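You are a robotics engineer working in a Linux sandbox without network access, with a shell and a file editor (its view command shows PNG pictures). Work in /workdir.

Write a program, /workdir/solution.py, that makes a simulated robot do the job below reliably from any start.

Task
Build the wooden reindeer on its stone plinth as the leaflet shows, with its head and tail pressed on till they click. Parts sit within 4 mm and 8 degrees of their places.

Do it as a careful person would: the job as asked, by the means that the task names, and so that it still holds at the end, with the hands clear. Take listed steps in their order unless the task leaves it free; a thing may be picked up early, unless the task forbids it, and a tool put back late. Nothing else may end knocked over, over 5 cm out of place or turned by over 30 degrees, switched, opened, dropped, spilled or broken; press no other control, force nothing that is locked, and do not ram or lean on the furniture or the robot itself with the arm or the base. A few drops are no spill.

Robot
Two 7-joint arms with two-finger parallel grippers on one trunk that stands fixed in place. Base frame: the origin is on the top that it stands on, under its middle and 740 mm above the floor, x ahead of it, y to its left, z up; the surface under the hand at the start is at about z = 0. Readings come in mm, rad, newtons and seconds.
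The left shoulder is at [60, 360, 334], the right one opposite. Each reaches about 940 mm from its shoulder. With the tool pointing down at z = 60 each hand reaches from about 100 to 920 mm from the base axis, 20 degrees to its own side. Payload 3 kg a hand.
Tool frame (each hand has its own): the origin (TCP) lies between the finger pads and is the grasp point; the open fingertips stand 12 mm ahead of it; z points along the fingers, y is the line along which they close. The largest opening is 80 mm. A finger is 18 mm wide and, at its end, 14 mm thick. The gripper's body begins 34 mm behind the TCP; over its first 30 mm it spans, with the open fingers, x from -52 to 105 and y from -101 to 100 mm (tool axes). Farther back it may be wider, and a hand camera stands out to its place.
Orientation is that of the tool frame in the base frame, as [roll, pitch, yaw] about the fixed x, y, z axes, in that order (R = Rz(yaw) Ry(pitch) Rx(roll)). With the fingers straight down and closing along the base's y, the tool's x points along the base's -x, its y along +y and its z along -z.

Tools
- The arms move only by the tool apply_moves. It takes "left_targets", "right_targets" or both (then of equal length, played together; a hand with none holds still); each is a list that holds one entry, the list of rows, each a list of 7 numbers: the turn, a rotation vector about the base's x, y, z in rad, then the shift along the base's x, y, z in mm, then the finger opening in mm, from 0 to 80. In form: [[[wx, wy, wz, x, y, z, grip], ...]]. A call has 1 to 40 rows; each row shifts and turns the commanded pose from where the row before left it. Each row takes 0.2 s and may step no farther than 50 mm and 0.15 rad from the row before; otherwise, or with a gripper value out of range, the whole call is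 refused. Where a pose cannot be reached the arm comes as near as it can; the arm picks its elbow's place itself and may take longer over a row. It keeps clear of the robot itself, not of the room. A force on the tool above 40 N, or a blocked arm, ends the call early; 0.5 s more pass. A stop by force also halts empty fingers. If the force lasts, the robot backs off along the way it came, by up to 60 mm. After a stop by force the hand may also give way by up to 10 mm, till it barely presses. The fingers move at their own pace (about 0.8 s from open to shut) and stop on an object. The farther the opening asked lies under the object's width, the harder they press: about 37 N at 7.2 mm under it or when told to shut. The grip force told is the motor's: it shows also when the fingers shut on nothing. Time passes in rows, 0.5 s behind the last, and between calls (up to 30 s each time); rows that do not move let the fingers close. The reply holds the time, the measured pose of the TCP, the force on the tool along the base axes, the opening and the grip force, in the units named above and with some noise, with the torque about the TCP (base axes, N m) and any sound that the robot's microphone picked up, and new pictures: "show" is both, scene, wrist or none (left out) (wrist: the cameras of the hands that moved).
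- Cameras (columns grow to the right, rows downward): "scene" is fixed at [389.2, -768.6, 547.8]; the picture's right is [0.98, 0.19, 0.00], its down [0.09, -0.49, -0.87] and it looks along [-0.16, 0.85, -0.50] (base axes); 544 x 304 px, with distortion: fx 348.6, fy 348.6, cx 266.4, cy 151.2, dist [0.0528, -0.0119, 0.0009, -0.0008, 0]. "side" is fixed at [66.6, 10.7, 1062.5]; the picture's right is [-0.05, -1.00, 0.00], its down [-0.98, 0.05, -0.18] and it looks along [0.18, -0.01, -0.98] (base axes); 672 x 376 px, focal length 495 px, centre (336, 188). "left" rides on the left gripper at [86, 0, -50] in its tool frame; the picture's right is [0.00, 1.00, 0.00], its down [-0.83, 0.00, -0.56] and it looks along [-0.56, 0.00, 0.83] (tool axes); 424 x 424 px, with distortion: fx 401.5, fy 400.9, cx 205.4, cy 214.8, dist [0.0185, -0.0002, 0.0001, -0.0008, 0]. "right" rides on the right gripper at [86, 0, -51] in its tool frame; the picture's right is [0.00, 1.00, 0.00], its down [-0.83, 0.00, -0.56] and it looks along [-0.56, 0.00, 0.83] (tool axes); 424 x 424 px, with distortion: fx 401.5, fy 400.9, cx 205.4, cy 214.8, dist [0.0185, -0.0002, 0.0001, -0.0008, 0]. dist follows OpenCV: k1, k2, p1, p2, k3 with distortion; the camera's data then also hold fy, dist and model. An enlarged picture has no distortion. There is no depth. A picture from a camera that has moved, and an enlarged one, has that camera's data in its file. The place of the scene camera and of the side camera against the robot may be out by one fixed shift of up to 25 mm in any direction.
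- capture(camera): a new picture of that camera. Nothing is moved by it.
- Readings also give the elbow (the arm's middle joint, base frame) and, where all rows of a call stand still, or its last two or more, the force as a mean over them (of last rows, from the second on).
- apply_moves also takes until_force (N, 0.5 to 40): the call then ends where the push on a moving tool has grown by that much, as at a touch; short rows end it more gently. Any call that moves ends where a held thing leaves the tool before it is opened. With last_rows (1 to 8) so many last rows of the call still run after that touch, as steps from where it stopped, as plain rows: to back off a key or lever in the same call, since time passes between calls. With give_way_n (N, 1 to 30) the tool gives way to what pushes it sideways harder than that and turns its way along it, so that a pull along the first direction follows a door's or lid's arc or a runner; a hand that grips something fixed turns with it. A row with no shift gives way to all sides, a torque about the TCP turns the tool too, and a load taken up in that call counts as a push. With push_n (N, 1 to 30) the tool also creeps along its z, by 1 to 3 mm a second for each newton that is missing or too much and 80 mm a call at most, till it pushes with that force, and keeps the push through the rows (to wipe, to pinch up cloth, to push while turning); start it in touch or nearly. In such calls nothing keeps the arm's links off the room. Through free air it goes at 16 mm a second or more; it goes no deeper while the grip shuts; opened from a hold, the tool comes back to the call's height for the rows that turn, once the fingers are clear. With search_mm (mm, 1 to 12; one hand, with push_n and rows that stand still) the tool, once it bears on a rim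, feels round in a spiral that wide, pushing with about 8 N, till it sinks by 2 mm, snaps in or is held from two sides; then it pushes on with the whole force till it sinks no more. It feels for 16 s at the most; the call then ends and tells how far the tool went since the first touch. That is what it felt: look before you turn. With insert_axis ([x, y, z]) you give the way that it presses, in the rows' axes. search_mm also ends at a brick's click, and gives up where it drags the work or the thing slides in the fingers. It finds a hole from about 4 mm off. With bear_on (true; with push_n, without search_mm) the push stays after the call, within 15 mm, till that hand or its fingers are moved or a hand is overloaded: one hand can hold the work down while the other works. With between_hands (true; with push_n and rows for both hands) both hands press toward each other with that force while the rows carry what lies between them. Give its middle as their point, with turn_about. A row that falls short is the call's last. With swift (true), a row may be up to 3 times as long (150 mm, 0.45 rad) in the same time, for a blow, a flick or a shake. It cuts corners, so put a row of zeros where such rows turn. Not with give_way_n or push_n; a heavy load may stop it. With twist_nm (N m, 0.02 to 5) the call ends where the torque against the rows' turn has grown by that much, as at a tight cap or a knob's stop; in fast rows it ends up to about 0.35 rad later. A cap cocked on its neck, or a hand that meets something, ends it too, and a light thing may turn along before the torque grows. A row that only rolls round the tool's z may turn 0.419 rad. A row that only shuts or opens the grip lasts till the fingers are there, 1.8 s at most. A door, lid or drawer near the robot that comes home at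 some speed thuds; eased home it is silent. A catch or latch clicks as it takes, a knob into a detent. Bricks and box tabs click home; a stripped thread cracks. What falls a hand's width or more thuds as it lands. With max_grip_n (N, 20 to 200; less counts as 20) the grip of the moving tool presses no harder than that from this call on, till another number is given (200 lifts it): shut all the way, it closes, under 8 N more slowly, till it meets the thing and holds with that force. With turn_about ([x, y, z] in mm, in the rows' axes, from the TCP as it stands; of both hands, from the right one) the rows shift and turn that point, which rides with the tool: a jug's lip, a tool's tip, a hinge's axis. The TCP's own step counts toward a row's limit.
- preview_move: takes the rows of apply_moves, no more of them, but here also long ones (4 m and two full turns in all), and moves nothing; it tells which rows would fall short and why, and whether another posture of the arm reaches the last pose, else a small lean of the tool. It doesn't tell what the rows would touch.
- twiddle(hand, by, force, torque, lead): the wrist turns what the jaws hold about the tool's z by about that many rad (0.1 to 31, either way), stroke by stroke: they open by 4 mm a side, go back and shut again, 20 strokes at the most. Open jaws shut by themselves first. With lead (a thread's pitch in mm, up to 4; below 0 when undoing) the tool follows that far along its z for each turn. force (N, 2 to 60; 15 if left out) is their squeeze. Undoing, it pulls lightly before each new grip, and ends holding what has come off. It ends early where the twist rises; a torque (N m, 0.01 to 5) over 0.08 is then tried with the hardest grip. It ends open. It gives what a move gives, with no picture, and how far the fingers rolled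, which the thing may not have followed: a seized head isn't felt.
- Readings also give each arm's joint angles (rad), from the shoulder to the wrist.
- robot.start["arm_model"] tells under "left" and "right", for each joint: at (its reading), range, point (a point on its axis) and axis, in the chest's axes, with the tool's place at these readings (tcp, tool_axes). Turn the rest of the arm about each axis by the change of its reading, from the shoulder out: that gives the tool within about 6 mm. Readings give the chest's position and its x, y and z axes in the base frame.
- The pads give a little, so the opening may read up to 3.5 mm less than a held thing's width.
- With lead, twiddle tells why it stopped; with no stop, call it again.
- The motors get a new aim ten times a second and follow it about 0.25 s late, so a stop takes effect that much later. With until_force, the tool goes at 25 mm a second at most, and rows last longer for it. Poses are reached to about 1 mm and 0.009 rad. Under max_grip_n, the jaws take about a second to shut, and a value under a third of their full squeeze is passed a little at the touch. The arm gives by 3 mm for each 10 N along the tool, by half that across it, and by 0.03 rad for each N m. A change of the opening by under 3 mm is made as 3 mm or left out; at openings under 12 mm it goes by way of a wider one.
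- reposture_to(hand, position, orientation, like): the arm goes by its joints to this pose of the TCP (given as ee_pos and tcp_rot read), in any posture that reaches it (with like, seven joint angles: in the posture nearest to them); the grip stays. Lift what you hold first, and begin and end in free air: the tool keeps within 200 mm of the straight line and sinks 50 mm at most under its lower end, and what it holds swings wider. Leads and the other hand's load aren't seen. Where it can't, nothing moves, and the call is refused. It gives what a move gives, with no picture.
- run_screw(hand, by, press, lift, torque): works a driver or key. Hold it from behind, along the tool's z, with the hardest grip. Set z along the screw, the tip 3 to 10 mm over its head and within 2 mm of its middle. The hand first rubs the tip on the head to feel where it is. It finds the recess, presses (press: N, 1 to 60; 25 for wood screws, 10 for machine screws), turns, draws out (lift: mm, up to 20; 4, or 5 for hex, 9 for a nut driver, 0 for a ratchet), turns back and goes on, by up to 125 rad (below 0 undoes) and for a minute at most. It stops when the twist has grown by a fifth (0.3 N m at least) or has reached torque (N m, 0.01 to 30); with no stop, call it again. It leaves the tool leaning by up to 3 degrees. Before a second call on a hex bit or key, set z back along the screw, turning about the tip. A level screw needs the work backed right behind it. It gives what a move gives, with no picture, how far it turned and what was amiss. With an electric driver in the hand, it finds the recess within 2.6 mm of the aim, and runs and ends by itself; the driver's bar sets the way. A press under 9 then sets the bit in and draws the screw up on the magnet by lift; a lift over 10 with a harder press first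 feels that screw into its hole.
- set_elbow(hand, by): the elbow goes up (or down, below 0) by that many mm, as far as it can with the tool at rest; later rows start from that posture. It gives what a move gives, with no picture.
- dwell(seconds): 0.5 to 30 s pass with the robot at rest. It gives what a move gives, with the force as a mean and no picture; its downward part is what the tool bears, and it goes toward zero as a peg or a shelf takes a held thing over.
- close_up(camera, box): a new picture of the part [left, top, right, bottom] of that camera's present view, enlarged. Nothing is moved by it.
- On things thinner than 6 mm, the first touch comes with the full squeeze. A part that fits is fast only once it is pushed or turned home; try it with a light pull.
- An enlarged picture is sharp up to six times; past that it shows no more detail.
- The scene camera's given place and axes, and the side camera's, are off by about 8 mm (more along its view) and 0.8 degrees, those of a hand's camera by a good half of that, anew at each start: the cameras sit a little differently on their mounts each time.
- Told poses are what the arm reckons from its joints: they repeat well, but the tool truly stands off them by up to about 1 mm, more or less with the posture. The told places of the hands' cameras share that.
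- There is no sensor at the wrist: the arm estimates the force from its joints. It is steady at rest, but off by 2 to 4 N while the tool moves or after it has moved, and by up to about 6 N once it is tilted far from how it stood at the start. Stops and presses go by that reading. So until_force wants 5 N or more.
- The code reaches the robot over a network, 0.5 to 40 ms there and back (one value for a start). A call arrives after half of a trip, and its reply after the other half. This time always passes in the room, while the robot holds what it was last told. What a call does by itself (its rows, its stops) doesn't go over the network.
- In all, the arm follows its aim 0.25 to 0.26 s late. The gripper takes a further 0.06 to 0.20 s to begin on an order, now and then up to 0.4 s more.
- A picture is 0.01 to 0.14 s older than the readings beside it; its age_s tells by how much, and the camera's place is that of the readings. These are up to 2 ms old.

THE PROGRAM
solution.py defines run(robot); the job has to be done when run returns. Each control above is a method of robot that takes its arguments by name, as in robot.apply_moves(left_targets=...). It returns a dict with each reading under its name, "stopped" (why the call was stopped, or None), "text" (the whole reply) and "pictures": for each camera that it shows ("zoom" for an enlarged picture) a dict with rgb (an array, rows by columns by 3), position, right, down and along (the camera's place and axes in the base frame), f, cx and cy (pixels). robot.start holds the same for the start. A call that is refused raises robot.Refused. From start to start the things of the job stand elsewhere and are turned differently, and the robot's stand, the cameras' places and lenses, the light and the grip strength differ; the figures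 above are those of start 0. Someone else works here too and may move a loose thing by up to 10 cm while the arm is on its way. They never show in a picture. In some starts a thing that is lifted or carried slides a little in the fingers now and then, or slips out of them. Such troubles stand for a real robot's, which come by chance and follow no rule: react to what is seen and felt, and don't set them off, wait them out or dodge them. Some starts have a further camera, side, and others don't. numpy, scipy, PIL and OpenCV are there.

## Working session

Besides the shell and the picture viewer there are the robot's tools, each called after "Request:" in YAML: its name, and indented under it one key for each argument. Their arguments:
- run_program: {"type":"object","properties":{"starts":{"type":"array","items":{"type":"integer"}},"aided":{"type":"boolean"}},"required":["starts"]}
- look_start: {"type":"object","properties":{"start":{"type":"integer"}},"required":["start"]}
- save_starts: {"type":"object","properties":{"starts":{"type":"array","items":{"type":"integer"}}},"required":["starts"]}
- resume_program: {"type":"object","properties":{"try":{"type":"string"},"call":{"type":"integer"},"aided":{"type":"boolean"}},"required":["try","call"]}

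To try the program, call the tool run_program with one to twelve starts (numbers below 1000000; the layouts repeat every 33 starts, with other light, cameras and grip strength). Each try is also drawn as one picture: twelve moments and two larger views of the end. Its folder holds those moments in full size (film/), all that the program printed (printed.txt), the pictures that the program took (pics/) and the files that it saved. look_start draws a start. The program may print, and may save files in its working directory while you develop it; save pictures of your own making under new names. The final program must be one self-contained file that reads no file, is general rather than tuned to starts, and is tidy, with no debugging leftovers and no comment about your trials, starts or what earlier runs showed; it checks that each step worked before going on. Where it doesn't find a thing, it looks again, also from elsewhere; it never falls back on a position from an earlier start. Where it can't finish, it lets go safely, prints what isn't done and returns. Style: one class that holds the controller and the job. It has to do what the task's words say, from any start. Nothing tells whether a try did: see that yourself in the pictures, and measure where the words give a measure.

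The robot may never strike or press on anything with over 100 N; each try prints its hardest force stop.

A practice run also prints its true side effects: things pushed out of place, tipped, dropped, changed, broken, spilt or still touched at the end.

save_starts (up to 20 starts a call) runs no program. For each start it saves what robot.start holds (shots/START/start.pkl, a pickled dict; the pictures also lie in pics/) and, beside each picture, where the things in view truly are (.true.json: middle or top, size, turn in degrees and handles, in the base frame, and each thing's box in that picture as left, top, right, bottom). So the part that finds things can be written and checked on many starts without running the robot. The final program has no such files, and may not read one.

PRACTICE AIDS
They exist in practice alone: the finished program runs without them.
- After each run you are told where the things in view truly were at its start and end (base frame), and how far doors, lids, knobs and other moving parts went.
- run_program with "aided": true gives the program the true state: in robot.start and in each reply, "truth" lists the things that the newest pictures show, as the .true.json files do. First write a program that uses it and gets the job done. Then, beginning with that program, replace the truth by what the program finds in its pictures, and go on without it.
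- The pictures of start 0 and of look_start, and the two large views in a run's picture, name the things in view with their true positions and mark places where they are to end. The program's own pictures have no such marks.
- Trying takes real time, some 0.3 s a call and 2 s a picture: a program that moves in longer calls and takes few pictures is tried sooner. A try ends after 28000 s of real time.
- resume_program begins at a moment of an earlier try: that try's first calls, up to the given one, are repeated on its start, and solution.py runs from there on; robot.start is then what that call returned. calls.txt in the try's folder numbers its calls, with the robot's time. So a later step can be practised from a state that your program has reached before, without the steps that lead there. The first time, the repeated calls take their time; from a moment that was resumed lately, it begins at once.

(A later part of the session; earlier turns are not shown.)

```bash
cd /workdir; sed -n 1,340p dev/d_job.py
```

```text
    def blinds(self, things):
        return [(thing.model, thing.pose, -0.2) for thing in things]

    # ------------------------------------------------------------ getting to know the table

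    def rise(self):
        """Lift both hands clear of whatever stands on the table, and park them."""
        for hand in HANDS:
            x, y, z = self.tool(hand)[:3, 3]
            self.move(hand, frame([min(x, 500), np.clip(y, -500, 400), max(z, 400)], self.tool(hand)[:3, :3]), 40)
            self.park(hand)

    def overview(self, again):
        """Pictures of the whole table from above; from other places when it is looked over again."""
        views = []
        for hand, side in zip(HANDS, (1, -1)):
            for place in ((230, 430), (440, 380), (460, 100), (190, 130)):
                target = np.r_[np.multiply(place, [1, side]) + again * self.random.uniform(-90, 90, 2), 0]
                if self.look(hand, target, 76 if again else 90, [500]):
                    views.append(self.snap(hand))
            self.park(hand)
        return views

    def on_table(self, place):
        """Whether a place lies on the table's top, outside the robot's feet and the camera post."""
        feet = [np.linalg.norm(place[:2] - arm.points[0, :2] + [10, 0]) for arm in self.arms.values()]
        return (-70 < place[0] < self.bounds.far - 5 and self.bounds.right < place[1] < self.bounds.left - 5
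                and min(feet) > 96 and np.linalg.norm(place[:2]) > 55)

    def doubt(self, thing):
        """How much less a find counts for lying along a wall's foot, or where a closer look has found nothing."""
        x, y, _ = middle(thing)
        return 0.15 * (x > self.bounds.far - 20 or y > self.bounds.left - 20) + 0.08 * sum(
            decoy.kind == thing.kind and np.linalg.norm(middle(decoy) - middle(thing)) < 25 for decoy in self.decoys)

    def find_parts(self, views, wanted, known):
        """The wanted parts (a list of kinds), as far as views show them in places that known things don't fill."""
        backs, found = [thing for thing in self.built if thing.kind == "body"], []
        for tone in sorted({PARTS[kind].tone for kind in wanted}):
            places = [(place, FLOORS) for place in spots(views, tone, self.tints, 30) if self.on_table(place)]
            for body in backs if tone != "wood" else ():
                top = carry(body.pose, [0, 0, 40])[2]
                places += [(place, (top,)) for place in spots(views, tone, self.tints, top + 8)
                           if box_distance(np.r_[place, top], *boxes_of(body)[0][:2]) < 10]
            found += filter(None, [identify(views, kind, place, 26, self.tints, known, 3, floors)
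                                   for place, floors in places for kind in sorted(set(wanted)) if PARTS[kind].tone == tone])
        wanted, parts = list(wanted), []
        for thing in found:
            thing.score -= self.doubt(thing)
        for thing in sorted(found, key=lambda thing: -thing.score):
            if thing.kind in wanted and thing.score > 0.25 and not any(overlap(thing, other) for other in [*parts, *known]):
                wanted.remove(thing.kind)
                parts.append(thing)
        return sorted(parts, key=lambda thing: -thing.pose[2, 2])

    def survey(self):
        """Find the plinth, the edges of the table and the boards, calibrate the cameras, and find the parts."""
        for again in (False, True, True):
            views = self.overview(again)
            self.tints = {hand: table_tint([view for view in views if view.hand == hand]) for hand in HANDS}
            plinth = find_plinth(views, self.tints)
            if plinth:
                self.bounds = find_room(views, self.tints)
                self.sheet, self.built = make_thing("sheet", self.bounds.sheet), [plinth]
                if self.calibrate(plinth):
                    break
        else:
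            raise RuntimeError("the plinth was not found")
        for view in views:
            view.pose = view.told @ self.mounts[view.hand]
            view.blinds += self.blinds([self.sheet])
        plan = grid((370, 0), (380, 750), 4, BOARD_TOP)
        image = mosaic(views, plan, "board", self.tints)[0]
        for score, pose in (find_slab(image, plan, "board") for _ in range(2)):
            if score > 0.45:
                self.boards.append(fitted(views, make_thing("board", pose, LEVEL), (5, 3, 2, 1)))
        self.loose = self.find_parts(views, ORDER, self.built)
        if sum(thing.score > 0.48 for thing in self.loose) < len(ORDER):
            self.search()

    def calibrate(self, plinth):
        """Fit the places of both hand cameras to pictures of the plinth. False if they don't agree."""
        views, unseen = [], [slab([0, -900, 0], [900, 900, 110])]
        for hand in HANDS:
            own = []
            for along, reach in ((-50, 250), (50, 390), (40, 250), (-40, 390)):
                if self.look(hand, carry(plinth.pose, [along, 0, 0]), 55, [reach, reach + 40], own, self.blinds([self.sheet]),
                             self.obstacles() + self.robot_obstacles(hand) + unseen):
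                    own.append(self.snap(hand))
            views += own
            self.park(hand)
        plinth.slack = LEVEL
        mounts = {hand: np.eye(4) for hand in HANDS}
        fit(views, [plinth], (9, 7, 5, 3.5, 2.5, 1.5, 1, 0.6, 0.4), mounts=mounts)
        if len(views) < 6 or min(agreement([view], plinth) for view in views) < 0.4:
            return False
        self.mounts = mounts
        return True

    def search(self):
        """Look over the whole table again for the plinth and for all parts that are still to be fitted."""
        views = self.overview(True)
        for view in views:
            view.blinds += self.blinds([self.sheet])
        self.follow_plinth(views)
        found = self.find_parts(views, self.missing(), self.built)
        for old in self.loose:
            missing = sum(thing.kind == old.kind for thing in found + self.built) < ORDER.count(old.kind)
            if missing and not any(overlap(old, new) for new in found):
                found.append(old)
        self.loose = found

    def follow_plinth(self, views):
        """If views show that the plinth has been moved, move all that is built along with it."""
        found, old = find_plinth(views, self.tints), self.built[0].pose
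        if found:
            pose = fitted(views, make_thing("plinth", found.pose, LEVEL), (4, 2.5, 1.5, 1)).pose
            motion = min(pose @ FLIPPED, key=lambda twin: angle(twin[:3, 0], old[:3, 0])) @ inverse(old)
            corners = carry(old, found.model.corners)
            if np.abs(carry(motion, corners) - corners).max() > 2.5:
                for thing in self.built:
                    thing.pose = motion @ thing.pose

    def handiest(self, point, reach):
        """Both hands, first the one whose shoulder is more nearly at this reach from a point."""
        return sorted(HANDS, key=lambda hand: abs(np.linalg.norm((point - self.arms[hand].points[0])[:2]) - reach))

    def views_of(self, hand, points, elevation, reach, span, blinds=()):
        """Two pictures of points from different sides, as far as a hand's camera gets there."""
        views = []
        for _ in range(2):
            if self.look(hand, points, elevation, [reach, reach + 60], views, self.blinds([*blinds, self.sheet])):
                views.append(self.snap(hand, np.mean(points, 0), span))
        return views

    def inspect(self, thing, look_round=True):
        """Measure a loose part from close by. If it isn't there, look for it nearby. False if it is gone."""
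        hand = self.handiest(middle(thing), 330)[0]
        self.make_way(hand)
        others = without(self.loose + self.built, thing)
        points = middle(thing) + 0.3 * thing.model.radius * CORNERS
        views = self.views_of(hand, points, 58, 250, 3.2 * thing.model.radius + 30, others)
        floors = FLOORS if lowest(thing) < 50 else lowest(thing) + np.array([0, 12])
        for rests, tries in ((None, 6), (TUMBLED, 24)) if len(views) == 2 else ():
            found = identify(views, thing.kind, middle(thing), 18, self.tints, others, tries, floors, rests)
            if found and found.score > 0.52 and not any(overlap(found, other) for other in others):
                thing.pose = refined(views, found)
                for board in self.boards:
                    board.pose = fitted(views, make_thing("board", board.pose, TRIM), (3, 2, 1.2, 0.7)).pose
                return True
        if look_round:
            for found in self.find_parts(self.views_of(hand, points, 76, 400, 600, others), [thing.kind], others):
                thing.pose = found.pose
                return self.inspect(thing, False)
        return False

    def locate(self, kind):
        """The last listed loose part of this kind, freshly measured; or None after a new search of the table."""
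        for thing in [thing for thing in self.loose if thing.kind == kind][-1:]:
            if self.inspect(thing):
                return thing
            self.loose = without(self.loose, thing)
            self.decoys.append(thing)
        self.search()
        return None

    # ------------------------------------------------------------ planning

    def parent(self, kind, things):
        return next(thing for thing in things if thing.kind == PARTS[kind].parent)

    def seats(self, kind):
        """The poses that a part of this kind may still take."""
        seats = self.offset @ self.parent(kind, self.built).pose @ PARTS[kind].seats
        taken = [thing.pose[:3, 3] for thing in self.built if thing.kind == kind]
        return np.array([seat for seat in seats if all(np.linalg.norm(seat[:3, 3] - place) > 8 for place in taken)])

    def facing(self, bodies):
        """Of the body's two poses, the one that leaves more room for the work on the head."""
        heads = carry(bodies, [43, 0, 130])
        room = distance(heads[:, None], 0.0, self.obstacles(*self.built, *self.loose)[1:], 170)
        shoulders = np.array([arm.points[0] for arm in self.arms.values()])
        reach = np.linalg.norm(heads[:, None, :2] - shoulders[:, :2], axis=2)
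        return bodies[[np.argmax(room - 0.5 * np.maximum(0, 400 - reach).sum(1) - 0.05 * reach[:, 1])]]

    def free_rests(self, thing, downs):
        """Poses in which a part could lie on free spots of the table, with one of these sides down."""
        places = np.array([(x, y, 10.0) for x in range(150, 640, 20)
                           for y in range(int(self.bounds.right) + 110, int(self.bounds.left) - 80, 20)])
        room = distance(places[:, None], 0.0, self.obstacles(thing)[1:] + self.feet(), 130)
        room -= np.linalg.norm(places[:, :2] - [350, 0], axis=1) / 50
        spots = []
        while len(spots) < 5 and room.max() > thing.model.radius + 12:
            spots.append(places[room.argmax()] * [1, 1, 0])
            room[np.linalg.norm(places - spots[-1], axis=1) < 130] = 0
        poses = resting(thing.model, [(down, 0, range(0, 360, 45)) for down in downs])
        return (frame(np.reshape(spots, (-1, 1, 3))) @ poses).reshape(-1, 4, 4)

    def efforts(self, thing, poses, rises, costs, onward, most):
        """Grasp costs with the arms' effort added, by hand, direction, offset and pose; and the arms' postures.

        Postures are sought for so many grasps as promise most with their onward costs: drawn back, at the
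        part, and risen with it.
        """
        holds, bound = grasps(thing.kind)[0], costs + onward[..., None]
        order = np.argsort(bound.min(1), axis=None)[:min(most, np.isfinite(bound.min(1)).sum())]
        way, pose = np.unravel_index(order, bound[:, 0].shape)
        tools = poses[pose] @ holds[way, bound[way, :, pose].argmin(1)]
        effort = np.full((2,) + bound[:, 0].shape, np.inf)
        joints = np.zeros(effort.shape + (3, 7))
        for k, hand in enumerate(HANDS if len(order) else ()):
            joints[k, way, pose], effort[k, way, pose] = self.postures(
                hand, course(tools, rises[pose]), self.obstacles(thing) + self.robot_obstacles(hand, PARKED),
                seeds=int(np.clip(3000 / len(order), 6, 40)))
        for hand, miss in self.misses:
            alike = (np.abs(tools - miss)[:, :3] < [0.4, 0.4, 0.4, 20]).all((1, 2))
            effort[HANDS.index(hand), way[alike], pose[alike]] += 7
        return costs + effort[:, :, None], joints

    def plan(self, thing, goals, detour, tight):
        """The best hand, grasp and postures to take a part to one of these goals, or None.

        With a detour the part may instead be laid down where it can be taken in a better way.
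        A tight plan leaves less room round the hand.
        """
        kind, twins = thing.kind, PARTS[thing.kind].twins
        holds, widths, own = grasps(kind)
        starts, ends = upright_twin(thing) @ twins, (goals[:, None] @ twins).reshape(-1, 4, 4)
        top = max(carry(other.pose, other.model.corners)[:, 2].max() for other in self.built)
        heights = np.maximum(top + 22 - carry(ends, thing.model.corners)[..., 2].min(1), PARTS[kind].depth + 40)
        fixed, margin, most = self.obstacles(thing) + self.feet(7 * tight), 3.5 if tight else 6, 1400 if detour else 400
        picks = grasp_costs(kind, starts, fixed, margin, 60) + own[..., None]
        places, place_joints = self.efforts(
            thing, ends, heights, grasp_costs(kind, ends, fixed, 4, 45), own if detour else picks.min(2), most)
        rests = self.free_rests(thing, PARTS[kind].lays) if detour else []
        if len(rests):
            rises = np.full(len(rests), LIFT)
            lays, lay_joints = self.efforts(thing, rests, rises, grasp_costs(kind, rests, fixed, 6, 60), own, most)
            onward = places.min(3)
            for _ in range(3):
                via = lays + (lays + (onward + own)[..., None]).min((0, 1, 2)) + 0.5
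                onward = np.minimum(onward, via.min(3))
            ends, heights = np.vstack([ends, rests]), np.r_[heights, rises]
            places, place_joints = np.concatenate([places, via], 3), np.concatenate([place_joints, lay_joints], 2)
        picks, pick_joints = self.efforts(thing, starts, np.full(len(starts), LIFT), picks, places.min((0, 3)), most)
        total = picks.min(3) + places.min(3)
        best = k, way, offset = np.unravel_index(total.argmin(), total.shape)
        if not np.isfinite(total[best]):
            return None
        i, j = picks[best].argmin(), places[best].argmin()
        return Record(cost=total[best], hand=HANDS[k], hold=holds[way, offset], width=widths[way], margin=margin,
                      start=starts[i], pick_joints=pick_joints[k, way, i], final=j < len(ends) - len(rests),
                      twin=twins[j % len(twins)], goal=ends[j], height=heights[j], place_joints=place_joints[k, way, j])

    def best_plan(self, thing):
        """A direct plan if there is a good one; else one with a detour, or with less room for the fingers."""
        seats = self.seats(thing.kind)
        choices = [self.facing(seats), seats] if thing.kind == "body" else [seats]
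        plans = []
        for goals, detour, tight in [(choices[0], False, False), (choices[0], True, False), (choices[-1], True, True)]:
            plans += filter(None, [self.plan(thing, goals, detour, tight)])
            if any(plan.cost < (16 if detour else 7) for plan in plans):
                break
        return min((plan for plan in plans if plan.cost < 22), key=lambda plan: plan.cost, default=None)

    def blocker(self, thing):
        """The loose part that most keeps the fingers from a part, or None."""
        starts, own = upright_twin(thing) @ PARTS[thing.kind].twins, grasps(thing.kind)[2][..., None]
        near = [None] + [other for other in without(self.loose, thing) if np.linalg.norm(middle(other) - middle(thing)) < 220]
        costs = [(grasp_costs(thing.kind, starts, self.obstacles(thing, other) + self.feet(), 6, 60) + own).min() + bool(other)
                 for other in near]
        return near[int(np.argmin(costs))]

    # ------------------------------------------------------------ taking a part and laying it down

    def settle(self, hand, goal, point=(0, 0, 0), within=0.35):
        """Go to a pose, and make up for what the arm falls short of it at a point (in the tool frame). False if it stays off."""
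        shift = goal[:3, 3] - self.tool(hand)[:3, 3]
        if np.linalg.norm(shift) < 3:
            self.move(hand, self.corrected(hand, goal), 8, still=1)
        elif not self.move(hand, goal, 8, still=1, until_force=10 if shift[2] < 0 else 30):
            return False
        for leave in within + 0.06 * np.arange(9):
            error = twist_between(self.tool(hand), goal, point)
            if np.linalg.norm(error[3:5]) < leave and abs(error[5]) < 2 * leave and np.linalg.norm(error[:3]) < 0.014:
                break
            if np.linalg.norm(error[3:]) > 4:
                break
            self.move(hand, nudged(self.aim[hand], 0.8 * error, carry(self.aim[hand], point)), 8, still=1)
        return np.linalg.norm(twist_between(self.tool(hand), goal, point)[3:5]) < within + 1

    def corrected(self, hand, goal):
        """The aim that brings the tool to a goal if the arm stays as far off its aim as it is now."""
        return goal @ inverse(self.tool(hand)) @ self.aim[hand]

    def lower(self, hand, length, force, step):
        """Go down till the push has grown by a force. True if it has."""
        count = int(np.ceil(length / (30 * step)))
        return any(not self.move(hand, shifted(self.aim[hand], -length / count * Z), step, until_force=force)
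                   for _ in range(count))

    def held(self, hand):
        """The held part, where the hand's reading puts it."""
        load, tool = self.load[hand], self.tool(hand)
        load.thing.pose, load.thing.slack, load.thing.slack_axes = tool @ load.grip, HELD, tool[:3, :3]
        load.thing.pivot = carry(inverse(load.grip), [0, 0, 3])
        return load.thing

    def reach_for(self, thing, plan):
        """Bring the open fingers round a part. False if it isn't where it was, or if they don't get there."""
        hand, others = plan.hand, without(self.loose + self.built, thing)
        thing.pose = plan.start
        self.make_way(hand)
        self.jaws(hand, plan.width + 2 * plan.margin)
        if self.travel(hand, plan.pick_joints[0], backed(thing.pose @ plan.hold, APPROACH)):
            view = self.snap(hand, middle(thing), 2.6 * thing.model.radius + 20)
            seen = fitted([view], make_thing(thing.kind, thing.pose, KNOWN), (2.5, 1.5, 1, 0.6, 0.4), others=others)
            if seen.match < 0.42:
                return False
            thing.pose = seen.pose
            grasp = thing.pose @ plan.hold
            if self.in_reach(hand, grasp, shifted(grasp, 30 * Z)):
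                if self.move(hand, backed(grasp, 4), 6, until_force=9):
                    self.settle(hand, backed(grasp, 3), within=0.6)
                    self.move(hand, self.corrected(hand, grasp), 1, until_force=7)
                if np.linalg.norm(twist_between(grasp, self.tool(hand))[3:]) < 2.8:
                    return True
                self.move(hand, backed(grasp, APPROACH), 6)
                self.misses += itertools.product(HANDS, grasp @ FLIPPED)
                return False
        self.misses.append((hand, plan.start @ plan.hold))
        return False

    def pick(self, thing, plan):
        """Take a part and lift it. False if it isn't in the hand afterwards."""
        hand = plan.hand
        if not self.reach_for(thing, plan):
            return False
        self.jaws(hand, 0)
```

```bash
cd /workdir; sed -n 341,667p dev/d_job.py
```

```text
        self.loose = without(self.loose, thing)
        self.load[hand] = Record(thing=thing, opening=plan.width + 8, grip=inverse(plan.hold))
        if not (self.holding(hand) and -8 < self.gap(hand) - plan.width < 4):
            self.misses.append((hand, plan.start @ plan.hold))
            self.loose.append(self.let_go(hand))
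            return False
        for height, step in ((16, 3), (LIFT - 16, 10)):
            if self.holding(hand):
                self.move(hand, shifted(self.aim[hand], height * Z), step)
        return self.holding(hand)

    def let_go(self, hand):
        """Open the fingers and draw the hand back along them. Returns the part that they held."""
        thing, opening = self.held(hand), self.load[hand].opening
        self.load[hand] = None
        self.jaws(hand, opening)
        self.move(hand, backed(self.aim[hand], APPROACH), 6)
        return make_thing(thing.kind, thing.pose)

    def lay_down(self, hand):
        """Lower the held part till it touches the table, and let go of it."""
        self.lower(hand, lowest(self.held(hand)) - 20, 8, 5)
        if self.holding(hand):
            self.lower(hand, 23, 6, 1.2)
        self.loose.append(fallen(self.let_go(hand)))

    def put_away(self, hand):
        """Lay the held part on a free spot of the table, in whichever way the grip allows."""
        thing, obstacles = self.held(hand), self.obstacles() + self.feet()
        self.move(hand, shifted(self.aim[hand], 40 * Z), 6)
        self.make_way(hand)
        rests = self.free_rests(thing, PARTS[thing.kind].lays + [-thing.pose[2, :3]])
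        tools = rests @ inverse(self.load[hand].grip)
        costs = np.maximum(0, 1 - self.hand_room(hand, tools, obstacles)) + (angle(tools[:, :3, 2], -Z) / 45) ** 2
        if self.holding(hand) and self.go_to_best(hand, shifted(tools, LIFT * Z), costs):
            self.lay_down(hand)

    def clear_hand(self, hand):
        """Empty a hand after a step went wrong. A part that has left it is expected below it."""
        if self.load[hand] and self.holding(hand):
            self.put_away(hand)
        if self.load[hand] and not self.holding(hand):
            self.loose.append(fallen(self.held(hand)))
            self.load[hand] = None
            self.move(hand, shifted(self.aim[hand], 30 * Z), 10)

    # ------------------------------------------------------------ fitting a part

    def goal_of(self, kind, plan):
        """The free seat next to the planned one, turned as the plan has it."""
        return min(self.seats(kind) @ plan.twin,
                   key=lambda goal: np.linalg.norm(twist_between(goal, plan.goal) * [100, 100, 100, 1, 1, 1]))

    def carry_over(self, hand, goal, plan):
        """Carry the held part to where it hovers over a goal. False if it doesn't get there."""
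        tool = goal @ inverse(self.load[hand].grip)
        self.make_way(hand)
        joints, cost = self.postures(hand, course(tool[None], [plan.height]), self.obstacles() + self.robot_obstacles(hand),
                                     12, plan.place_joints[0])
        if np.isfinite(cost[0]) and self.travel(hand, joints[0, 2], shifted(tool, plan.height * Z)):
            plan.place_joints = joints[0]
            if self.holding(hand) and self.in_reach(hand, tool):
                return True
        if self.holding(hand):
            self.misses.append((hand, tool))
        return False

    def watch(self, hand, plan, earlier=()):
        """Bring the other hand's camera to where it sees the held part meet its seat."""
        thing = self.held(hand)
        part, goal = PARTS[thing.kind], self.goal_of(thing.kind, plan)
        hover = shifted(goal, (part.depth + 9) * Z)
        entries = carry(goal @ inverse(plan.twin), part.tips) + (part.depth + 1) * Z
        points = np.vstack([entries + offset for offset in (4 * X, -4 * X, 4 * Y, -4 * Y, 6 * Z)])
        blinds = self.blinds(self.built + self.loose + [self.sheet]) + [
            (thing.model, hover, -0.2), (hand_shape(round(self.gap(hand)), True), hover @ inverse(self.load[hand].grip), 3)]
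        obstacles = self.obstacles() + self.robot_obstacles(OTHER[hand], np.vstack([self.joints(hand), plan.place_joints]))
        return self.look(OTHER[hand], points, 25, [200, 260, 330, 420], earlier, blinds, obstacles, self.tool(hand)[:3, 1])

    def stands_still(self, camera):
        """Whether a camera sees what is built where it was. If not, it looks for the plinth from above."""
        view, things = self.snap(camera), [copy.copy(thing) for thing in self.built]
        fit([view], [], (3, 2, 1.2, 0.7), things)
        if max(agreement([view], thing, without(things, thing)) for thing in things) > 0.55:
            return True
        self.follow_plinth(self.views_of(camera, [middle(self.built[0])], 62, 430, 900))
        return False

    def close_view(self, camera, thing, goal):
        """A picture that spans a part and its seat."""
        points = np.vstack([carry(pose, thing.model.corners) for pose in (thing.pose, goal)])
        return self.snap(camera, (points.min(0) + points.max(0)) / 2, np.linalg.norm(np.ptp(points, axis=0)) + 25)

    def note_parent(self, thing):
        """Take over where a fit of a part has found what that part goes onto."""
        self.offset = self.parent(thing.kind, thing.joined).pose @ inverse(self.parent(thing.kind, self.built).pose)

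    def measure(self, hand, views, slack, least):
        """Fit the held part and what it goes onto to views. Returns how well the part matches, or 0 if less than asked."""
        thing = self.held(hand)
        thing.slack = slack
        best = best_fit(views, [moved(thing, slip) for slip in (SLIPS if slack is HELD else SLIPS[:1])], self.built)
        if best.match < least:
            return 0
        self.note_parent(best)
        self.load[hand].grip = inverse(self.tool(hand)) @ best.pose
        return best.match

    def align(self, hand, plan, height):
        """Hold the part over its seat, at a height above where they meet. False if the arm doesn't get there."""
        kind, grip = self.held(hand).kind, self.load[hand].grip
        tip = carry(grip @ inverse(plan.twin), np.mean(PARTS[kind].tips, 0))
        goal = shifted(self.goal_of(kind, plan), (PARTS[kind].depth + height) * Z)
        return self.settle(hand, goal @ inverse(grip), tip, 0.3 if height < 5 else 1.5) and self.holding(hand)

    def both_views(self, hand, plan):
        """Pictures of the held part and its seat: the other hand's, and the holding hand's."""
        thing = self.held(hand)
        return [self.close_view(camera, thing, self.goal_of(thing.kind, plan)) for camera in (OTHER[hand], hand)]

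    def line_up(self, hand, plan, least):
        """Bring the held part to just above its seat, by the pictures of both hands. False if it isn't seen well."""
        if not self.align(hand, plan, 26):
            return False
        views = self.both_views(hand, plan)
        if self.measure(hand, views, HELD, least):
            self.align(hand, plan, 9)
            views = self.both_views(hand, plan)
        if self.holding(hand) and self.watch(hand, plan, views[:1]):
            views.append(self.close_view(OTHER[hand], self.held(hand), self.goal_of(self.held(hand).kind, plan)))
        match = self.holding(hand) and self.measure(hand, views, HELD, least)
        return bool(match and self.align(hand, plan, 2) and self.measure(hand, self.both_views(hand, plan), FIRM, match - 0.14)
                    and self.align(hand, plan, 1.2))

    def shortfall(self, hand, plan):
        """How far the held part stands above its seat."""
        thing = self.held(hand)
        return thing.pose[2, 3] - self.goal_of(thing.kind, plan)[2, 3]

    def press(self, hand, length):
        """Push down in short steps till something clicks, the push is firm or a length is used up; then ease off."""
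        rest, floor = self.force(hand)[2], self.tool(hand)[2, 3] - length
        for _ in range(20):
            push = self.force(hand)[2] - rest
            if self.clicked or push > 31 or self.tool(hand)[2, 3] < floor or self.lower(hand, 2, max(5, 36 - push), 1):
                break
        self.move(hand, self.tool(hand))

    def slide_home(self, hand, plan, feel):
        """Slide the lined-up part onto its seat; if it bears on the rim, maybe feel for the way in. True if it is in."""
        part = PARTS[self.held(hand).kind]
        self.lower(hand, part.depth + 5, 7, 1)
        if feel and self.holding(hand) and self.shortfall(hand, plan) > part.depth - 3:
            self.move(hand, self.aim[hand], still=2, push_n=9, search_mm=3, insert_axis=[0, 0, -1])
            self.aim[hand] = self.tool(hand)
        if not self.holding(hand) or self.shortfall(hand, plan) > part.depth - 3:
            return False
        if part.clicks:
            self.press(hand, self.shortfall(hand, plan) + 4)
        elif self.shortfall(hand, plan) > 1.5:
            self.lower(hand, self.shortfall(hand, plan) + 5, 14, 0.7)
        return part.clicks or self.shortfall(hand, plan) < 3

    def insert(self, hand, plan):
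        """Carry the held part over its seat, line it up and slide it home. False if that didn't work."""
        kind, self.clicked = self.held(hand).kind, False
        for _ in range(2):
            if not (self.carry_over(hand, self.goal_of(kind, plan), plan) and self.watch(hand, plan)):
                return False
            if self.stands_still(OTHER[hand]):
                break
        return any(self.holding(hand) and self.line_up(hand, plan, 0.54 - 0.03 * attempt)
                   and self.slide_home(hand, plan, attempt > 0) for attempt in range(4))

    def seen_on_seat(self, kind, seat):
        """The part as the cameras see it on or just above a seat, from where they are or else from elsewhere; or None."""
        starts = on_seat(kind, seat)
        best = best_fit([self.close_view(hand, starts[0], shifted(seat, 10 * Z)) for hand in HANDS], starts, self.built)
        if best.match < 0.55:
            self.loose.append(starts[0])
            hand = self.handiest(seat[:3, 3], 400)[0]
            self.make_way(hand)
            points = carry(seat, MODELS[kind].corners[::4])
            views = self.views_of(hand, points, 35, 250, 2 * MODELS[kind].radius + 70, self.built)
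            best = best_fit(views, starts, self.built)
            self.loose.pop()
        if best.match < 0.5:
            return None
        self.note_parent(best)
        return make_thing(kind, best.pose)

    def touch(self, point, stroke, obstacles):
        """Set a hand's shut fingertips on a point, with room to make a stroke from there. Returns the hand, or None."""
        axes = (turn(Z, range(0, 360, 30))[:, None] @ turn(Y, [160, 180, 200])).reshape(-1, 3, 3)
        spots = [[0, -y, -12.3] for y in (-11, -7, 7, 11)]
        tools = (frame(point, axes)[:, None] @ frame(spots)).reshape(-1, 4, 4)
        for hand in self.handiest(point, 520):
            self.make_way(hand)
            self.jaws(hand, 0)
            room = np.minimum(*(self.hand_room(hand, at, obstacles) for at in (tools, shifted(tools, stroke))))
            lead = point - carry(tools, [0, 0, 12.3])
            costs = (angle(tools[:, :3, 2], -Z) / 12) ** 2 + 8 / np.maximum(room, 1) \
                + np.linalg.norm(lead - 7 * unit(stroke), axis=1) / 4
            if self.go_to_best(hand, shifted(tools, 30 * Z), np.where(room > 1.5, costs, np.inf)):
                self.lower(hand, 34, 6, 1.2)
                return hand
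        return None

    def thumb(self, thing):
        """Press a part home with the shut fingertips."""
        self.loose.append(thing)
        hand = self.touch(carry(thing.pose, [0, 0, thing.model.corners[:, 2].max()]), -10 * Z, self.obstacles(thing))
        if hand:
            self.press(hand, PARTS[thing.kind].depth + 3)
            self.move(hand, shifted(self.aim[hand], APPROACH * Z), 6)
        self.loose.pop()

    def drag(self, thing):
        """Draw a part that the fingers can't get round toward free room, with the fingertips on its top."""
        points, obstacles = carry(thing.pose, thing.model.skin), self.obstacles(thing) + self.feet()
        top = points[points[:, 2] > points[:, 2].max() - 0.7].mean(0)
        ways = turn(Z, ROUND) @ X
        room = sum(distance(points + length * ways[:, None], 0.0, obstacles[1:], 100) for length in (10, 25, 50))
        stroke = 30 * ways[room.argmax()]
        hand = self.touch(top, stroke, obstacles)
        if hand:
            self.move(hand, shifted(self.aim[hand], -1.2 * Z))
            self.move(hand, shifted(self.aim[hand], stroke), 2, until_force=14)
            self.move(hand, shifted(self.aim[hand], APPROACH * Z), 6)
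            thing.pose = shifted(thing.pose, stroke / 2)

    def confirm(self, released, plan):
        """See that a part that has left the hand sits on its seat, and press it on if it has still to click.

        False if it doesn't sit there; it is then listed as loose.
        """
        kind, part = released.kind, PARTS[released.kind]
        seat = self.goal_of(kind, plan) @ inverse(plan.twin)
        thing = self.seen_on_seat(kind, seat) if np.linalg.norm((released.pose - seat)[:2, 3]) < 40 else None
        if thing is None:
            self.loose.append(fallen(released))
            return False
        seat = self.goal_of(kind, plan) @ inverse(plan.twin)
        error = twist_between(seat, thing.pose)
        turned_by = np.degrees(np.linalg.norm(error[:2] if len(part.twins) > 2 else error[:3]))
        if turned_by < 7 and np.linalg.norm(error[3:5]) < 3:
            for _ in range(2 * part.clicks):
                if not self.clicked:
                    self.thumb(thing)
                    thing.pose, error[5] = shifted(thing.pose, -error[5] * Z), 0
            if error[5] < 3:
                self.built.append(make_thing(kind, inverse(self.offset) @ seat @ frame(axes=spin(error[2] * Z))))
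                return True
        self.loose.append(thing)
        return False

    def lay_aside(self, thing, plan):
        """Take a part to the place on the table that a plan has for it."""
        if self.pick(thing, plan) and self.carry_over(plan.hand, plan.goal, plan):
            self.lay_down(plan.hand)
        self.clear_hand(plan.hand)

    def make_room(self, thing):
        """Free a part that can't be taken: lay aside what is in the way, or else drag the part away unless it is pegged."""
        other = self.blocker(thing)
        for downs in (PARTS[other.kind].lays, [-other.pose[2, :3]]) if other and self.inspect(other) else ():
            plan = self.plan(other, self.free_rests(other, downs), False, False)
            if plan:
                return self.lay_aside(other, plan)
        if angle(thing.pose[:3, 2], Z) > 10 or thing.pose[2, 3] < BOARD_TOP / 2:
            self.drag(thing)

    def fit_part(self, kind):
        """One attempt to bring a part of this kind to its seat, or nearer to it. True if it sits there afterwards."""
        self.offset, thing = np.eye(4), self.locate(kind)
        if thing is None:
            return False
        plan = self.best_plan(thing)
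        if plan is None:
            self.make_room(thing)
        elif not plan.final:
            self.lay_aside(thing, plan)
        elif self.pick(thing, plan) and (self.insert(plan.hand, plan) or not self.holding(plan.hand)):
            return self.confirm(self.let_go(plan.hand), plan)
        else:
            self.clear_hand(plan.hand)
        return False

    def attempt(self, kind):
        """Fit a part. If an arm meets something unforeseen, empty the hands and look the table over."""
        try:
            return self.fit_part(kind)
        except InterruptedError as error:
            print(f"Stopped: {error}.")
        for hand in HANDS:
            self.clear_hand(hand)
        self.search()
        return False

    def missing(self):
        """The kinds of the parts that are still to be fitted."""
        return ORDER[len(self.built[1:]):]

    def build(self):
        self.rise()
        self.survey()
        for kind in ORDER:
            if not any(self.attempt(kind) for _ in range(ATTEMPTS)):
                raise RuntimeError(f"the {kind} could not be fitted")
            if PARTS[kind].clicks and not self.clicked:
                print(f"The {kind} was pressed on firmly, but no click was heard.")

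    def withdraw(self):
        """Lay down whatever is still held, and take both hands out of the way."""
        for step in (self.clear_hand, self.park):
            for hand in HANDS:
                with contextlib.suppress(InterruptedError, self.robot.Refused):
                    step(hand)


def run(robot):
    builder = ReindeerBuilder(robot)
    try:
        builder.build()
    except Exception as error:
        print(f"Not finished: {error}. Still to be fitted: {', '.join(builder.missing())}.")
    builder.withdraw()
```

```bash
cd /workdir; cat dev/dbg.py dev/replay.py dev/cases.py dev/plantest.py dev/sum.py dev/env.sh dev/mk.sh dev/sab.py dev/nom.py; ls; ls tries 2>/dev/null | tail
```

```text
import time as _time, pickle as _pickle, sys as _sys, traceback as _tb
np.set_printoptions(suppress=True, precision=2, linewidth=200)
_OUT = []
_DIR = '.'
def _p(*a):
    _OUT.append(' '.join(str(x) for x in a))
class Logged:
    def __init__(s, robot):
        s.r = robot; s.start = robot.start; s.Refused = robot.Refused; s.log = [('start', {}, robot.start)]
    def __getattr__(s, name):
        f = getattr(s.r, name)
        def call(**k):
            try: rep = f(**k)
            except s.Refused as e:
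                s.log.append((name, k, str(e))); _p('     REFUSED', name, str(e)[:200]); raise
            s.log.append((name, k, rep))
            if rep.get('stopped') and 'as much as was asked' not in rep['stopped']: _p('     STOP', len(s.log) - 1, name, rep['stopped'][:300])
            if name == 'preview_move' and 'short' in rep['text']: _p('     PREVIEW', rep['text'][:300])
            extra = [x for x in rep if x not in ('stopped', 'text', 'time_s', 'pictures', 'truth') and not x.startswith(('left', 'right', 'chest', 'stopped in', 'head pan', 'stops so'))]
            if name in ('apply_moves', 'reposture_to', 'dwell') and extra: _p('     NOTE', len(s.log) - 1, [(x, rep[x]) for x in extra])
            return rep
        return call
def _pose(p):
    return '%s yaw %.1f tilt %.1f' % (p[:3, 3].round(1), np.degrees(np.arctan2(p[1, 0], p[0, 0])), angle(p[:3, 2], Z))
def _draw(views, things, name):
    ims = []
    views = [copy.copy(v) for v in views]; things = [copy.copy(t) for t in things]
    if views and len(things) > 1: fit(views, [], (3, 2, 1.2, .7), [copy.copy(t) for t in things])
    for view in views:
        im = np.ascontiguousarray(view.rgb[..., ::-1])
        for t in things:
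            for u in outline(view, t.model, t.pose, [(o.model, o.pose, -.2) for o in things if o is not t]).pixels:
                cv2.circle(im, tuple(np.round(u * 16).astype(int)), 5, (255, 255, 0), -1, cv2.LINE_AA, 4)
        ims.append(im)
    if ims: cv2.imwrite(_DIR + '/' + name + '.jpg', np.hstack(ims))
_LAST = {}
def _keep(name):
    f = globals()[name]
    def g(*a, **k):
        _LAST[name] = f(*a, **k); return _LAST[name]
    globals()[name] = g
for _n in ('identify', 'best_fit', 'fitted'): _keep(_n)
def _wrap(name, after):
    f = getattr(ReindeerBuilder, name, None)
    if f is None: return
    def g(self, *a, **k):
        t0 = _time.process_time(); n0 = len(self._views)
        r = f(self, *a, **k)
        text = after(self, r, self._views[n0:], *a, **k)
        if text is not None: _p('%d %s:' % (len(self.robot.log) - 1, name), text, '(%.0fs)' % (_time.process_time() - t0) if _time.process_time() - t0 > 3 else '')
        return r
    setattr(ReindeerBuilder, name, g)
ReindeerBuilder._views = []
_wrap('snap', lambda s, r, v, *a, **k: s._views.append(r))
_wrap('calibrate', lambda s, r, v, p: '%s %s agree %s mounts %s' % (r, _pose(p.pose), np.array([agreement([w], p) for w in v]), [twist_between(np.eye(4), m) * [57.3, 57.3, 57.3, 1, 1, 1] for m in s.mounts.values()]))
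_loose = lambda s, r, v, *a, **k: '%s boards %s\n' % (_pose(s.built[0].pose), [_pose(b.pose) for b in s.boards]) + '\n'.join('      %s %s tilt %.0f sc %.2f' % (t.kind, middle(t).round(), angle(t.pose[:3, 2], Z), getattr(t, 'score', 0)) for t in s.loose)
_wrap('survey', _loose); _wrap('search', _loose)
def _insp(s, r, v, t, *a):
    _draw(v[-2:], [t], 'd%03d_inspect_%s' % (len(s.robot.log) - 1, t.kind))
    return '%s %s %s mid %s %s agree [%.2f]' % (r, v[0].hand if v else '', t.kind, middle(t).round(1), _pose(t.pose), getattr(_LAST.get('identify'), 'score', 0))
_wrap('inspect', _insp)
_wrap('best_plan', lambda s, r, v, t, *a, **k: 'None' if r is None else '%s%s cost %.1f w %s hold %s slant %.0f %.0f goal %s q %s %s' % ('' if r.final else 'DETOUR ', r.hand, r.cost, r.width, r.hold[:3, 3].round(1), angle((r.start @ r.hold)[:3, 2], -Z), angle((r.goal @ r.hold)[:3, 2], -Z), _pose(r.goal), r.pick_joints[1], r.place_joints[1]))
def _pick(s, r, v, t, plan):
    if not r: _draw(v, [t], 'd%03d_pick_%s' % (len(s.robot.log) - 1, t.kind))
    return '%s gap %s force %s shift %s agree %s' % (r, s.gap(plan.hand), s.force(plan.hand), twist_between(plan.start, t.pose, t.model.centre)[3:], '[%.2f]' % _LAST['fitted'].match)
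_wrap('pick', _pick)
def _meas(s, r, v, hand, views, slack, least):
    t = s.held(hand); _draw(views, [t] + s.built, 'd%03d_measure_%s' % (len(s.robot.log) - 1, t.kind))
    plan = s._plan; g = s.goal_of(t.kind, plan); tip = carry(inverse(plan.twin), np.mean(PARTS[t.kind].tips, 0))
    d = twist_between(plan.hold, inverse(s.load[hand].grip)) * [57.3, 57.3, 57.3, 1, 1, 1]
    return '%s agree [%.2f] n %d inhand %s off %s base %s' % (bool(r), _LAST['best_fit'].match, len(views), d.round(1), (twist_between(g, t.pose, tip) * [57.3, 57.3, 57.3, 1, 1, 1]).round(1), (twist_between(np.eye(4), s.offset, g[:3, 3]) * [57.3, 57.3, 57.3, 1, 1, 1]).round(1))
_wrap('measure', _meas)
def _off(s, hand):
    t = s.held(hand); plan = s._plan; tip = carry(inverse(plan.twin), np.mean(PARTS[t.kind].tips, 0))
    return (twist_between(s.goal_of(t.kind, plan), t.pose, tip) * [57.3, 57.3, 57.3, 1, 1, 1]).round(1)
_wrap('align', lambda s, r, v, hand, plan, h: 'h %s off %s' % (h, _off(s, hand)) if h < 2 else None)
_wrap('lower', lambda s, r, v, hand, *a: '%s %s F %s gap %s off %s' % (r, np.round(a, 1), s.force(hand), s.gap(hand), _off(s, hand) if s.load[hand] and s._plan and s._plan.final and s.load[hand].thing.kind == ORDER[len(s.built) - 1] else '') if a[0] > 2 else None)
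_wrap('watch', lambda s, r, v, hand, plan, *e: None if r else 'FAILED')
_wrap('look', lambda s, r, v, *a, **k: None if r else 'FAILED')
_wrap('route', lambda s, r, v, hand, q, o, w, n: None if w[1] else 'LOW %s %s' % (hand, 'FAILED' if r is None else len(r)))
_wrap('travel', lambda s, r, v, hand, q, *a: None if r else 'FAILED %s %s' % (hand, q))
_wrap('park', lambda s, r, v, hand: None if r else 'FAILED ' + hand)
def _ss(s, r, v, cam):
    if not r: _draw(v, s.built, 'd%03d_moved' % (len(s.robot.log) - 1))
    return None if r else 'FALSE %s' % _pose(s.built[0].pose)
_wrap('stands_still', _ss)
_wrap('press', lambda s, r, v, hand, l: 'clicked %s %s' % (s.clicked, _off(s, hand) if s.load[hand] else ''))
_wrap('blocker', lambda s, r, v, *a: str(r and r.kind))
_wrap('thumb', lambda s, r, v, *a: 'THUMB')
_wrap('drag', lambda s, r, v, *a: 'DRAG')
_wrap('touch', lambda s, r, v, *a: '%s %s' % (r, _pose(s.tool(r)) if r else ''))
_wrap('put_away', lambda s, r, v, *a: 'PUT AWAY')
_wrap('lay_down', lambda s, r, v, *a: 'laid at %s' % middle(s.loose[-1]).round())
_wrap('carry_over', lambda s, r, v, *a: None if r else 'FAILED')
_wrap('line_up', lambda s, r, v, *a: None if r else 'FAILED')
_wrap('slide_home', lambda s, r, v, *a: None if r else 'FAILED')
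def _seen(s, r, v, kind, seat):
    _draw(v, s.built + ([r] if r else []), 'd%03d_seat_%s' % (len(s.robot.log) - 1, kind))
    return '%s agree [%.2f] n %d off %s' % ('NONE' if r is None else 'seen', _LAST['best_fit'].match, len(v), (twist_between(seat, _LAST['best_fit'].pose) * [57.3, 57.3, 57.3, 1, 1, 1]).round(1))
_wrap('seen_on_seat', _seen)
_pk = ReindeerBuilder.pick
def _pick2(self, thing, plan):
    self._plan = plan; return _pk(self, thing, plan)
ReindeerBuilder.pick = _pick2
def _fp(s, r, v, kind):
    if not r: return '%s FALSE' % kind
    t = s.built[-1]
    par = next(b for b in s.built if b.kind == PARTS[kind].parent)
    return 'DONE %s mid %s rel %s t=%.0f\n' % (kind, middle(t).round(1), _pose(inverse(par.pose) @ t.pose), s.state['time_s'])
_wrap('fit_part', _fp)
SABOTAGE = 0.0
_rp = ReindeerBuilder.reposture
def _rp2(self, hand, joints, pose=None):
    if SABOTAGE and self.load[hand] and self.holding(hand) and self.load[hand].thing.kind not in self.__dict__.setdefault('_dropped', []) \
            and _RNG.random() < SABOTAGE:
        self._dropped.append(self.load[hand].thing.kind)
        _rp(self, hand, self.joints(hand) + _RNG.random() * (joints - self.joints(hand)))
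        if self.holding(hand):
            _p('     SABOTAGE', self.load[hand].thing.kind, middle(self.held(hand)).round())
            self.jaws(hand, self.gap(hand) + 8); self.robot.dwell(seconds=1.0); self.jaws(hand, 0)
        self.state = dict(self.state, stopped='the held thing left the tool')
        return False
    return _rp(self, hand, joints, pose)
ReindeerBuilder.reposture = _rp2
def run(robot):
    global _RNG
    _RNG = np.random.default_rng(int(robot.start['pictures']['left']['rgb'].sum()))
    robot = Logged(robot); t0 = _time.time()
    try:
        b = ReindeerBuilder(robot)
        try: b.build()
        finally: b.withdraw()
    except Exception:
        _p(_tb.format_exc()[-1500:]); print('ENDED BY', _tb.format_exc()[-200:])
    finally:
        _p('real %.0f cpu %.0f' % (_time.time() - t0, _time.process_time()))
        open(_DIR + '/trace.txt', 'w').write('\n'.join(_OUT))
        if _DIR == '.': _pickle.dump(robot.log, open('log.pkl', 'wb'))
"""Replays a run's log through its own solution and dumps the fitting cases."""
import sys,pickle,importlib.util,copy,os
d='/workdir/runs/'+sys.argv[1]
spec=importlib.util.spec_from_file_location('sol',d+'/solution.py'); S=importlib.util.module_from_spec(spec); sys.modules['sol']=S; spec.loader.exec_module(S)
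log=pickle.load(open(d+'/log.pkl','rb'))
class Ref(Exception): pass
class Fake:
    Refused=Ref
    def __init__(s): s.start=log[0][2]; s.i=0
    def __getattr__(s,name):
        def call(**k):
            s.i+=1; n,kk,rep=log[s.i]
            assert n==name,(s.i,n,name)
            if isinstance(rep,str): raise Ref(rep)
            return rep
        return call
os.makedirs('/tmp/rp',exist_ok=True); S._DIR='/tmp/rp'
cases=[]; B=S.ReindeerBuilder
def slim(v): return dict(rgb=v.rgb,told=v.told,pose=v.pose,f=v.f,centre=v.centre,hand=v.hand,blinds=list(v.blinds))
def th(t): return copy.copy(t)
def wrap(name,before,after):
    f=getattr(B,name)
    def g(self,*a,**k):
        n0=len(self._views); c=before(self,*a,**k); r=f(self,*a,**k)
        c.update(after(self,r,self._views[n0:])); c.update(name=name,call=fake.i,tints=self.tints,run=sys.argv[1]); cases.append(c); return r
    setattr(B,name,g)
snap=B.snap
def snap2(self,*a,**k):
    v=snap(self,*a,**k); v.first=v.pose; return v
B.snap=snap2
def fresh(v): return dict(slim(v),pose=v.first)
wrap('measure',lambda s,hand,views,slack,*a:dict(views=[fresh(v) for v in views],thing=th(s.held(hand)),built=[th(b) for b in s.built],hand=hand,tool=s.tool(hand),slack=slack),lambda s,r,v:dict(result=r))
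wrap('seen_on_seat',lambda s,kind,seat:dict(kind=kind,seat=seat,built=[th(b) for b in s.built]),lambda s,r,v:dict(result=r is not None,views=[fresh(w) for w in v]))
wrap('inspect',lambda s,t,*a:dict(boards=[th(b) for b in s.boards],thing=th(t),others=[th(b) for b in s.built+s.loose if b is not t]),lambda s,r,v:dict(result=r,views=[fresh(w) for w in v[:2]]))
wrap('reach_for',lambda s,t,plan:dict(boards=[th(b) for b in s.boards],hold=plan.hold,width=plan.width,margin=plan.margin,thing=S.make_thing(t.kind,plan.start),others=[th(b) for b in s.built+s.loose if b is not t]),lambda s,r,v:dict(result=r,views=[fresh(w) for w in v[:1]]))
def world(s): return dict(state={k:v for k,v in s.state.items() if k!='pictures'},arms=s.arms,load={h:copy.copy(l) for h,l in s.load.items()},built=[th(b) for b in s.built],loose=[th(b) for b in s.loose],boards=s.boards,bounds=s.bounds,sheet=s.sheet,mounts=s.mounts,misses=list(s.misses),aim=dict(s.aim),told_mount=s.told_mount,opening=dict(s.opening),decoys=list(s.decoys))
wrap('travel',lambda s,hand,q,*a:dict(world=world(s),hand=hand,goal=q,views=None),lambda s,r,v:dict(result=r))
wrap('best_plan',lambda s,t:dict(world=world(s),index=[o is t for o in s.loose].index(True),views=None),lambda s,r,v:dict(result=r))
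fake=Fake(); S.run(fake)
print(sys.argv[1],len(cases),fake.i,len(log)-1,S._OUT[-2][-200:])
pickle.dump(cases,open('/tmp/cases_%s.pkl'%sys.argv[1],'wb'))
import sys,pickle,glob,time; sys.path.insert(0,'/workdir'); sys.path.insert(0,'/workdir/dev')
from data import *
def view_of(v):
    p=v['told']; w=make_view(dict(rgb=v['rgb'],right=p[:3,0],down=p[:3,1],along=p[:3,2],position=p[:3,3],f=v['f'],cx=v['centre'][0],cy=v['centre'][1]),v['hand'])
    w.pose=v['pose']; w.blinds=v['blinds']; return w
def cases(name,pat='*'):
    for f in sorted(glob.glob('/tmp/cases_%s.pkl'%pat)):
        for c in pickle.load(open(f,'rb')):
            if c['name']==name and c['views']!=[]:
                c=Record(**c); c.views=[view_of(v) for v in c.views or ()]; yield c

def builder(c):
    b=ReindeerBuilder.__new__(ReindeerBuilder); b.__dict__.update(c.world); b.random=np.random.default_rng(0); b.robot=Record(log=[]); return b
import sys,time; sys.path.insert(0,'/workdir/dev')
from data import *
def world(n):
    st=pickle.load(open(f'/workdir/shots/{n}/start.pkl','rb'))
    b=ReindeerBuilder(Record(start=st)); b.robot.log=[]
    st=dict(st)
    for h in HANDS: st[h+'_joint angles']=PARKED
    b.state=st
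    for t in truth(n).values():
        m=MODELS[t['kind']]; R=turn(Z,t['yaw'])@turn(Y,t['tilt']); c=np.array(t['centre'])
        if t['kind']=='board': c[2]=9
        th=make_thing(t['kind'],frame(c-R@m.centre,R))
        if t['tilt']>20: th.pose[2,3]-=carry(th.pose,m.corners)[:,2].min()
        {'board':b.boards,'plinth':b.built}.get(t['kind'],b.loose).append(th)
    ls=[t for f in glob.glob(f'/workdir/shots/{n}/pics/*.true.json') for t in json.load(open(f))['things'] if 'leaflet' in t['name']][0]
    b.sheet=make_thing('sheet',frame([ls['centre'][0]-96,ls['centre'][1],0]))
    left=564 if ls['centre'][1]<260 else 610 if ls['centre'][1]<300 else 664 if ls['centre'][1]<400 else 762
    b.bounds=Record(far=660 if n==29 else 718,left=left,right=left-1200)
    return b
if __name__=='__main__':
  for n in map(int,sys.argv[1:]):
    b=world(n); s=''; t0=time.time()
    for kind in ORDER:
        thing=min((t for t in b.loose if t.kind==kind),key=lambda t:t.pose[2,2])
        for _ in range(3):
            r=b.best_plan(thing)
            if r is None or r.cost>4 or not r.final or _: s+=' %s:'%kind[:2]+('NONE' if r is None else '%s%.1f(%.0f,%.0f)%s'%(r.hand[0].upper(),r.cost,angle((r.start@r.hold)[:3,2],-Z),angle((r.goal@r.hold)[:3,2],-Z),'' if r.final else '->%s'%r.goal[:2,3].round()))+('' if r is None or r.margin==6 else 'TIGHT')
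            if r is None or r.final: break
            thing.pose=r.goal
        b.loose=[t for t in b.loose if t is not thing]; b.built.append(make_thing(kind,r.goal@inverse(r.twin) if r and r.final else b.seats(kind)[0]))
    print(n,s,'%.0fs'%(time.time()-t0),flush=True)
import sys,re,glob
for pat in sys.argv[1:]:
  for d in sorted(glob.glob('/workdir/runs/'+pat+'*')):
    print('==',d.split('/')[-1]); skip=False
    for l in open(d+'/trace.txt').read().split('\n'):
        m=re.match(r'(\d+) (\w+): (.*)',l)
        if not m:
            if re.search('SABOT|STOP|REFUSED|PREVIEW|Error|real|thud|crack',l): print(l.strip()[:150].replace('; the commanded pose is now the measured one',''))
            continue
        n,k,t=m.groups(); nums=lambda key:[float(x) for x in re.search(key+r' \[([^\]]*)\]',t).group(1).split()]
        show=False
        if k=='calibrate': show=t.startswith('False') or min(nums('agree'))<.55
        elif k=='inspect': show=t.startswith('False') or min(nums('agree') or [0])<.58
        elif k=='best_plan': show=t.startswith(('None','DETOUR')) or float(re.search(r'cost (\S+)',t).group(1))>6; t=t.split(' goal')[0]
        elif k=='pick': show=t.startswith('False') or min(nums('agree'))<.5 or max(map(abs,nums('shift')))>3
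        elif k=='measure':
            h=nums('inhand'); show=t.startswith('False') or min(nums('agree'))<.63 or (max(map(abs,h[3:]))>4 or max(map(abs,h[:3]))>7) and not skip
            skip=skip or show; t=re.sub(r' base \[[^\]]*\]','',t)
        elif k=='align': show=max(map(abs,nums('off')[3:5]))>.6
        elif k=='lower': show=False
        elif k=='press': show='True' not in t
        elif k=='seen_on_seat': show=t.startswith('NONE') or min(nums('agree'))<.63 or max(map(abs,nums('off')[3:]))>1.3 or max(map(abs,nums('off')[:2]))>4.5
        elif k=='fit_part': show='FALSE' in t; skip=False
        elif k=='survey': show=False
        else: show=True
        if show: print(n,k,re.sub(r'\s+',' ',t)[:170])
export OMP_NUM_THREADS=1 OPENBLAS_NUM_THREADS=1 PYTHONPATH=/workdir/dev:$PYTHONPATH
#!/bin/bash
cd /workdir/dev; cat a_geom.py a2_parts.py consts.py b_vis.py b2_find.py c_motion.py d_job.py dbg.py "$@" > ../solution.py
SABOTAGE = 0.45
from cases import *
D=np.array([57.3,57.3,57.3,1,1,1])
def nomcases(test=lambda c:True):
    for c in pickle.load(open('/tmp/nom.pkl','rb')):
        if test(c):
            c.views=[view_of(vars(v)) for v in c.views]; yield c
def report(c,best):
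    P=PARTS[c.kind]; a=next(b for b in c.nom if b.kind==P.parent); b=next(b for b in best.joined if b.kind==P.parent)
    seat=min(((b.pose@P.seats)[:,None]@P.twins).reshape(-1,4,4),key=lambda s:np.linalg.norm(twist_between(s,best.pose)*[100,100,100,1,1,1]))
    pt=carry(inverse(b.pose),seat[:3,3])
    return twist_between(a.pose,b.pose,pt)*D,twist_between(seat,best.pose)*D
def starts_of(c):
    if c.name=='measure':
        c.thing.slack=HELD if c.slack[1]>.1 else FIRM; return [moved(c.thing,s) for s in (SLIPS if c.slack[1]>.1 else SLIPS[:1])]
    return on_seat(c.kind,c.seat)
dev
dump.py
pics
runs
shots
solution.py
start0
```

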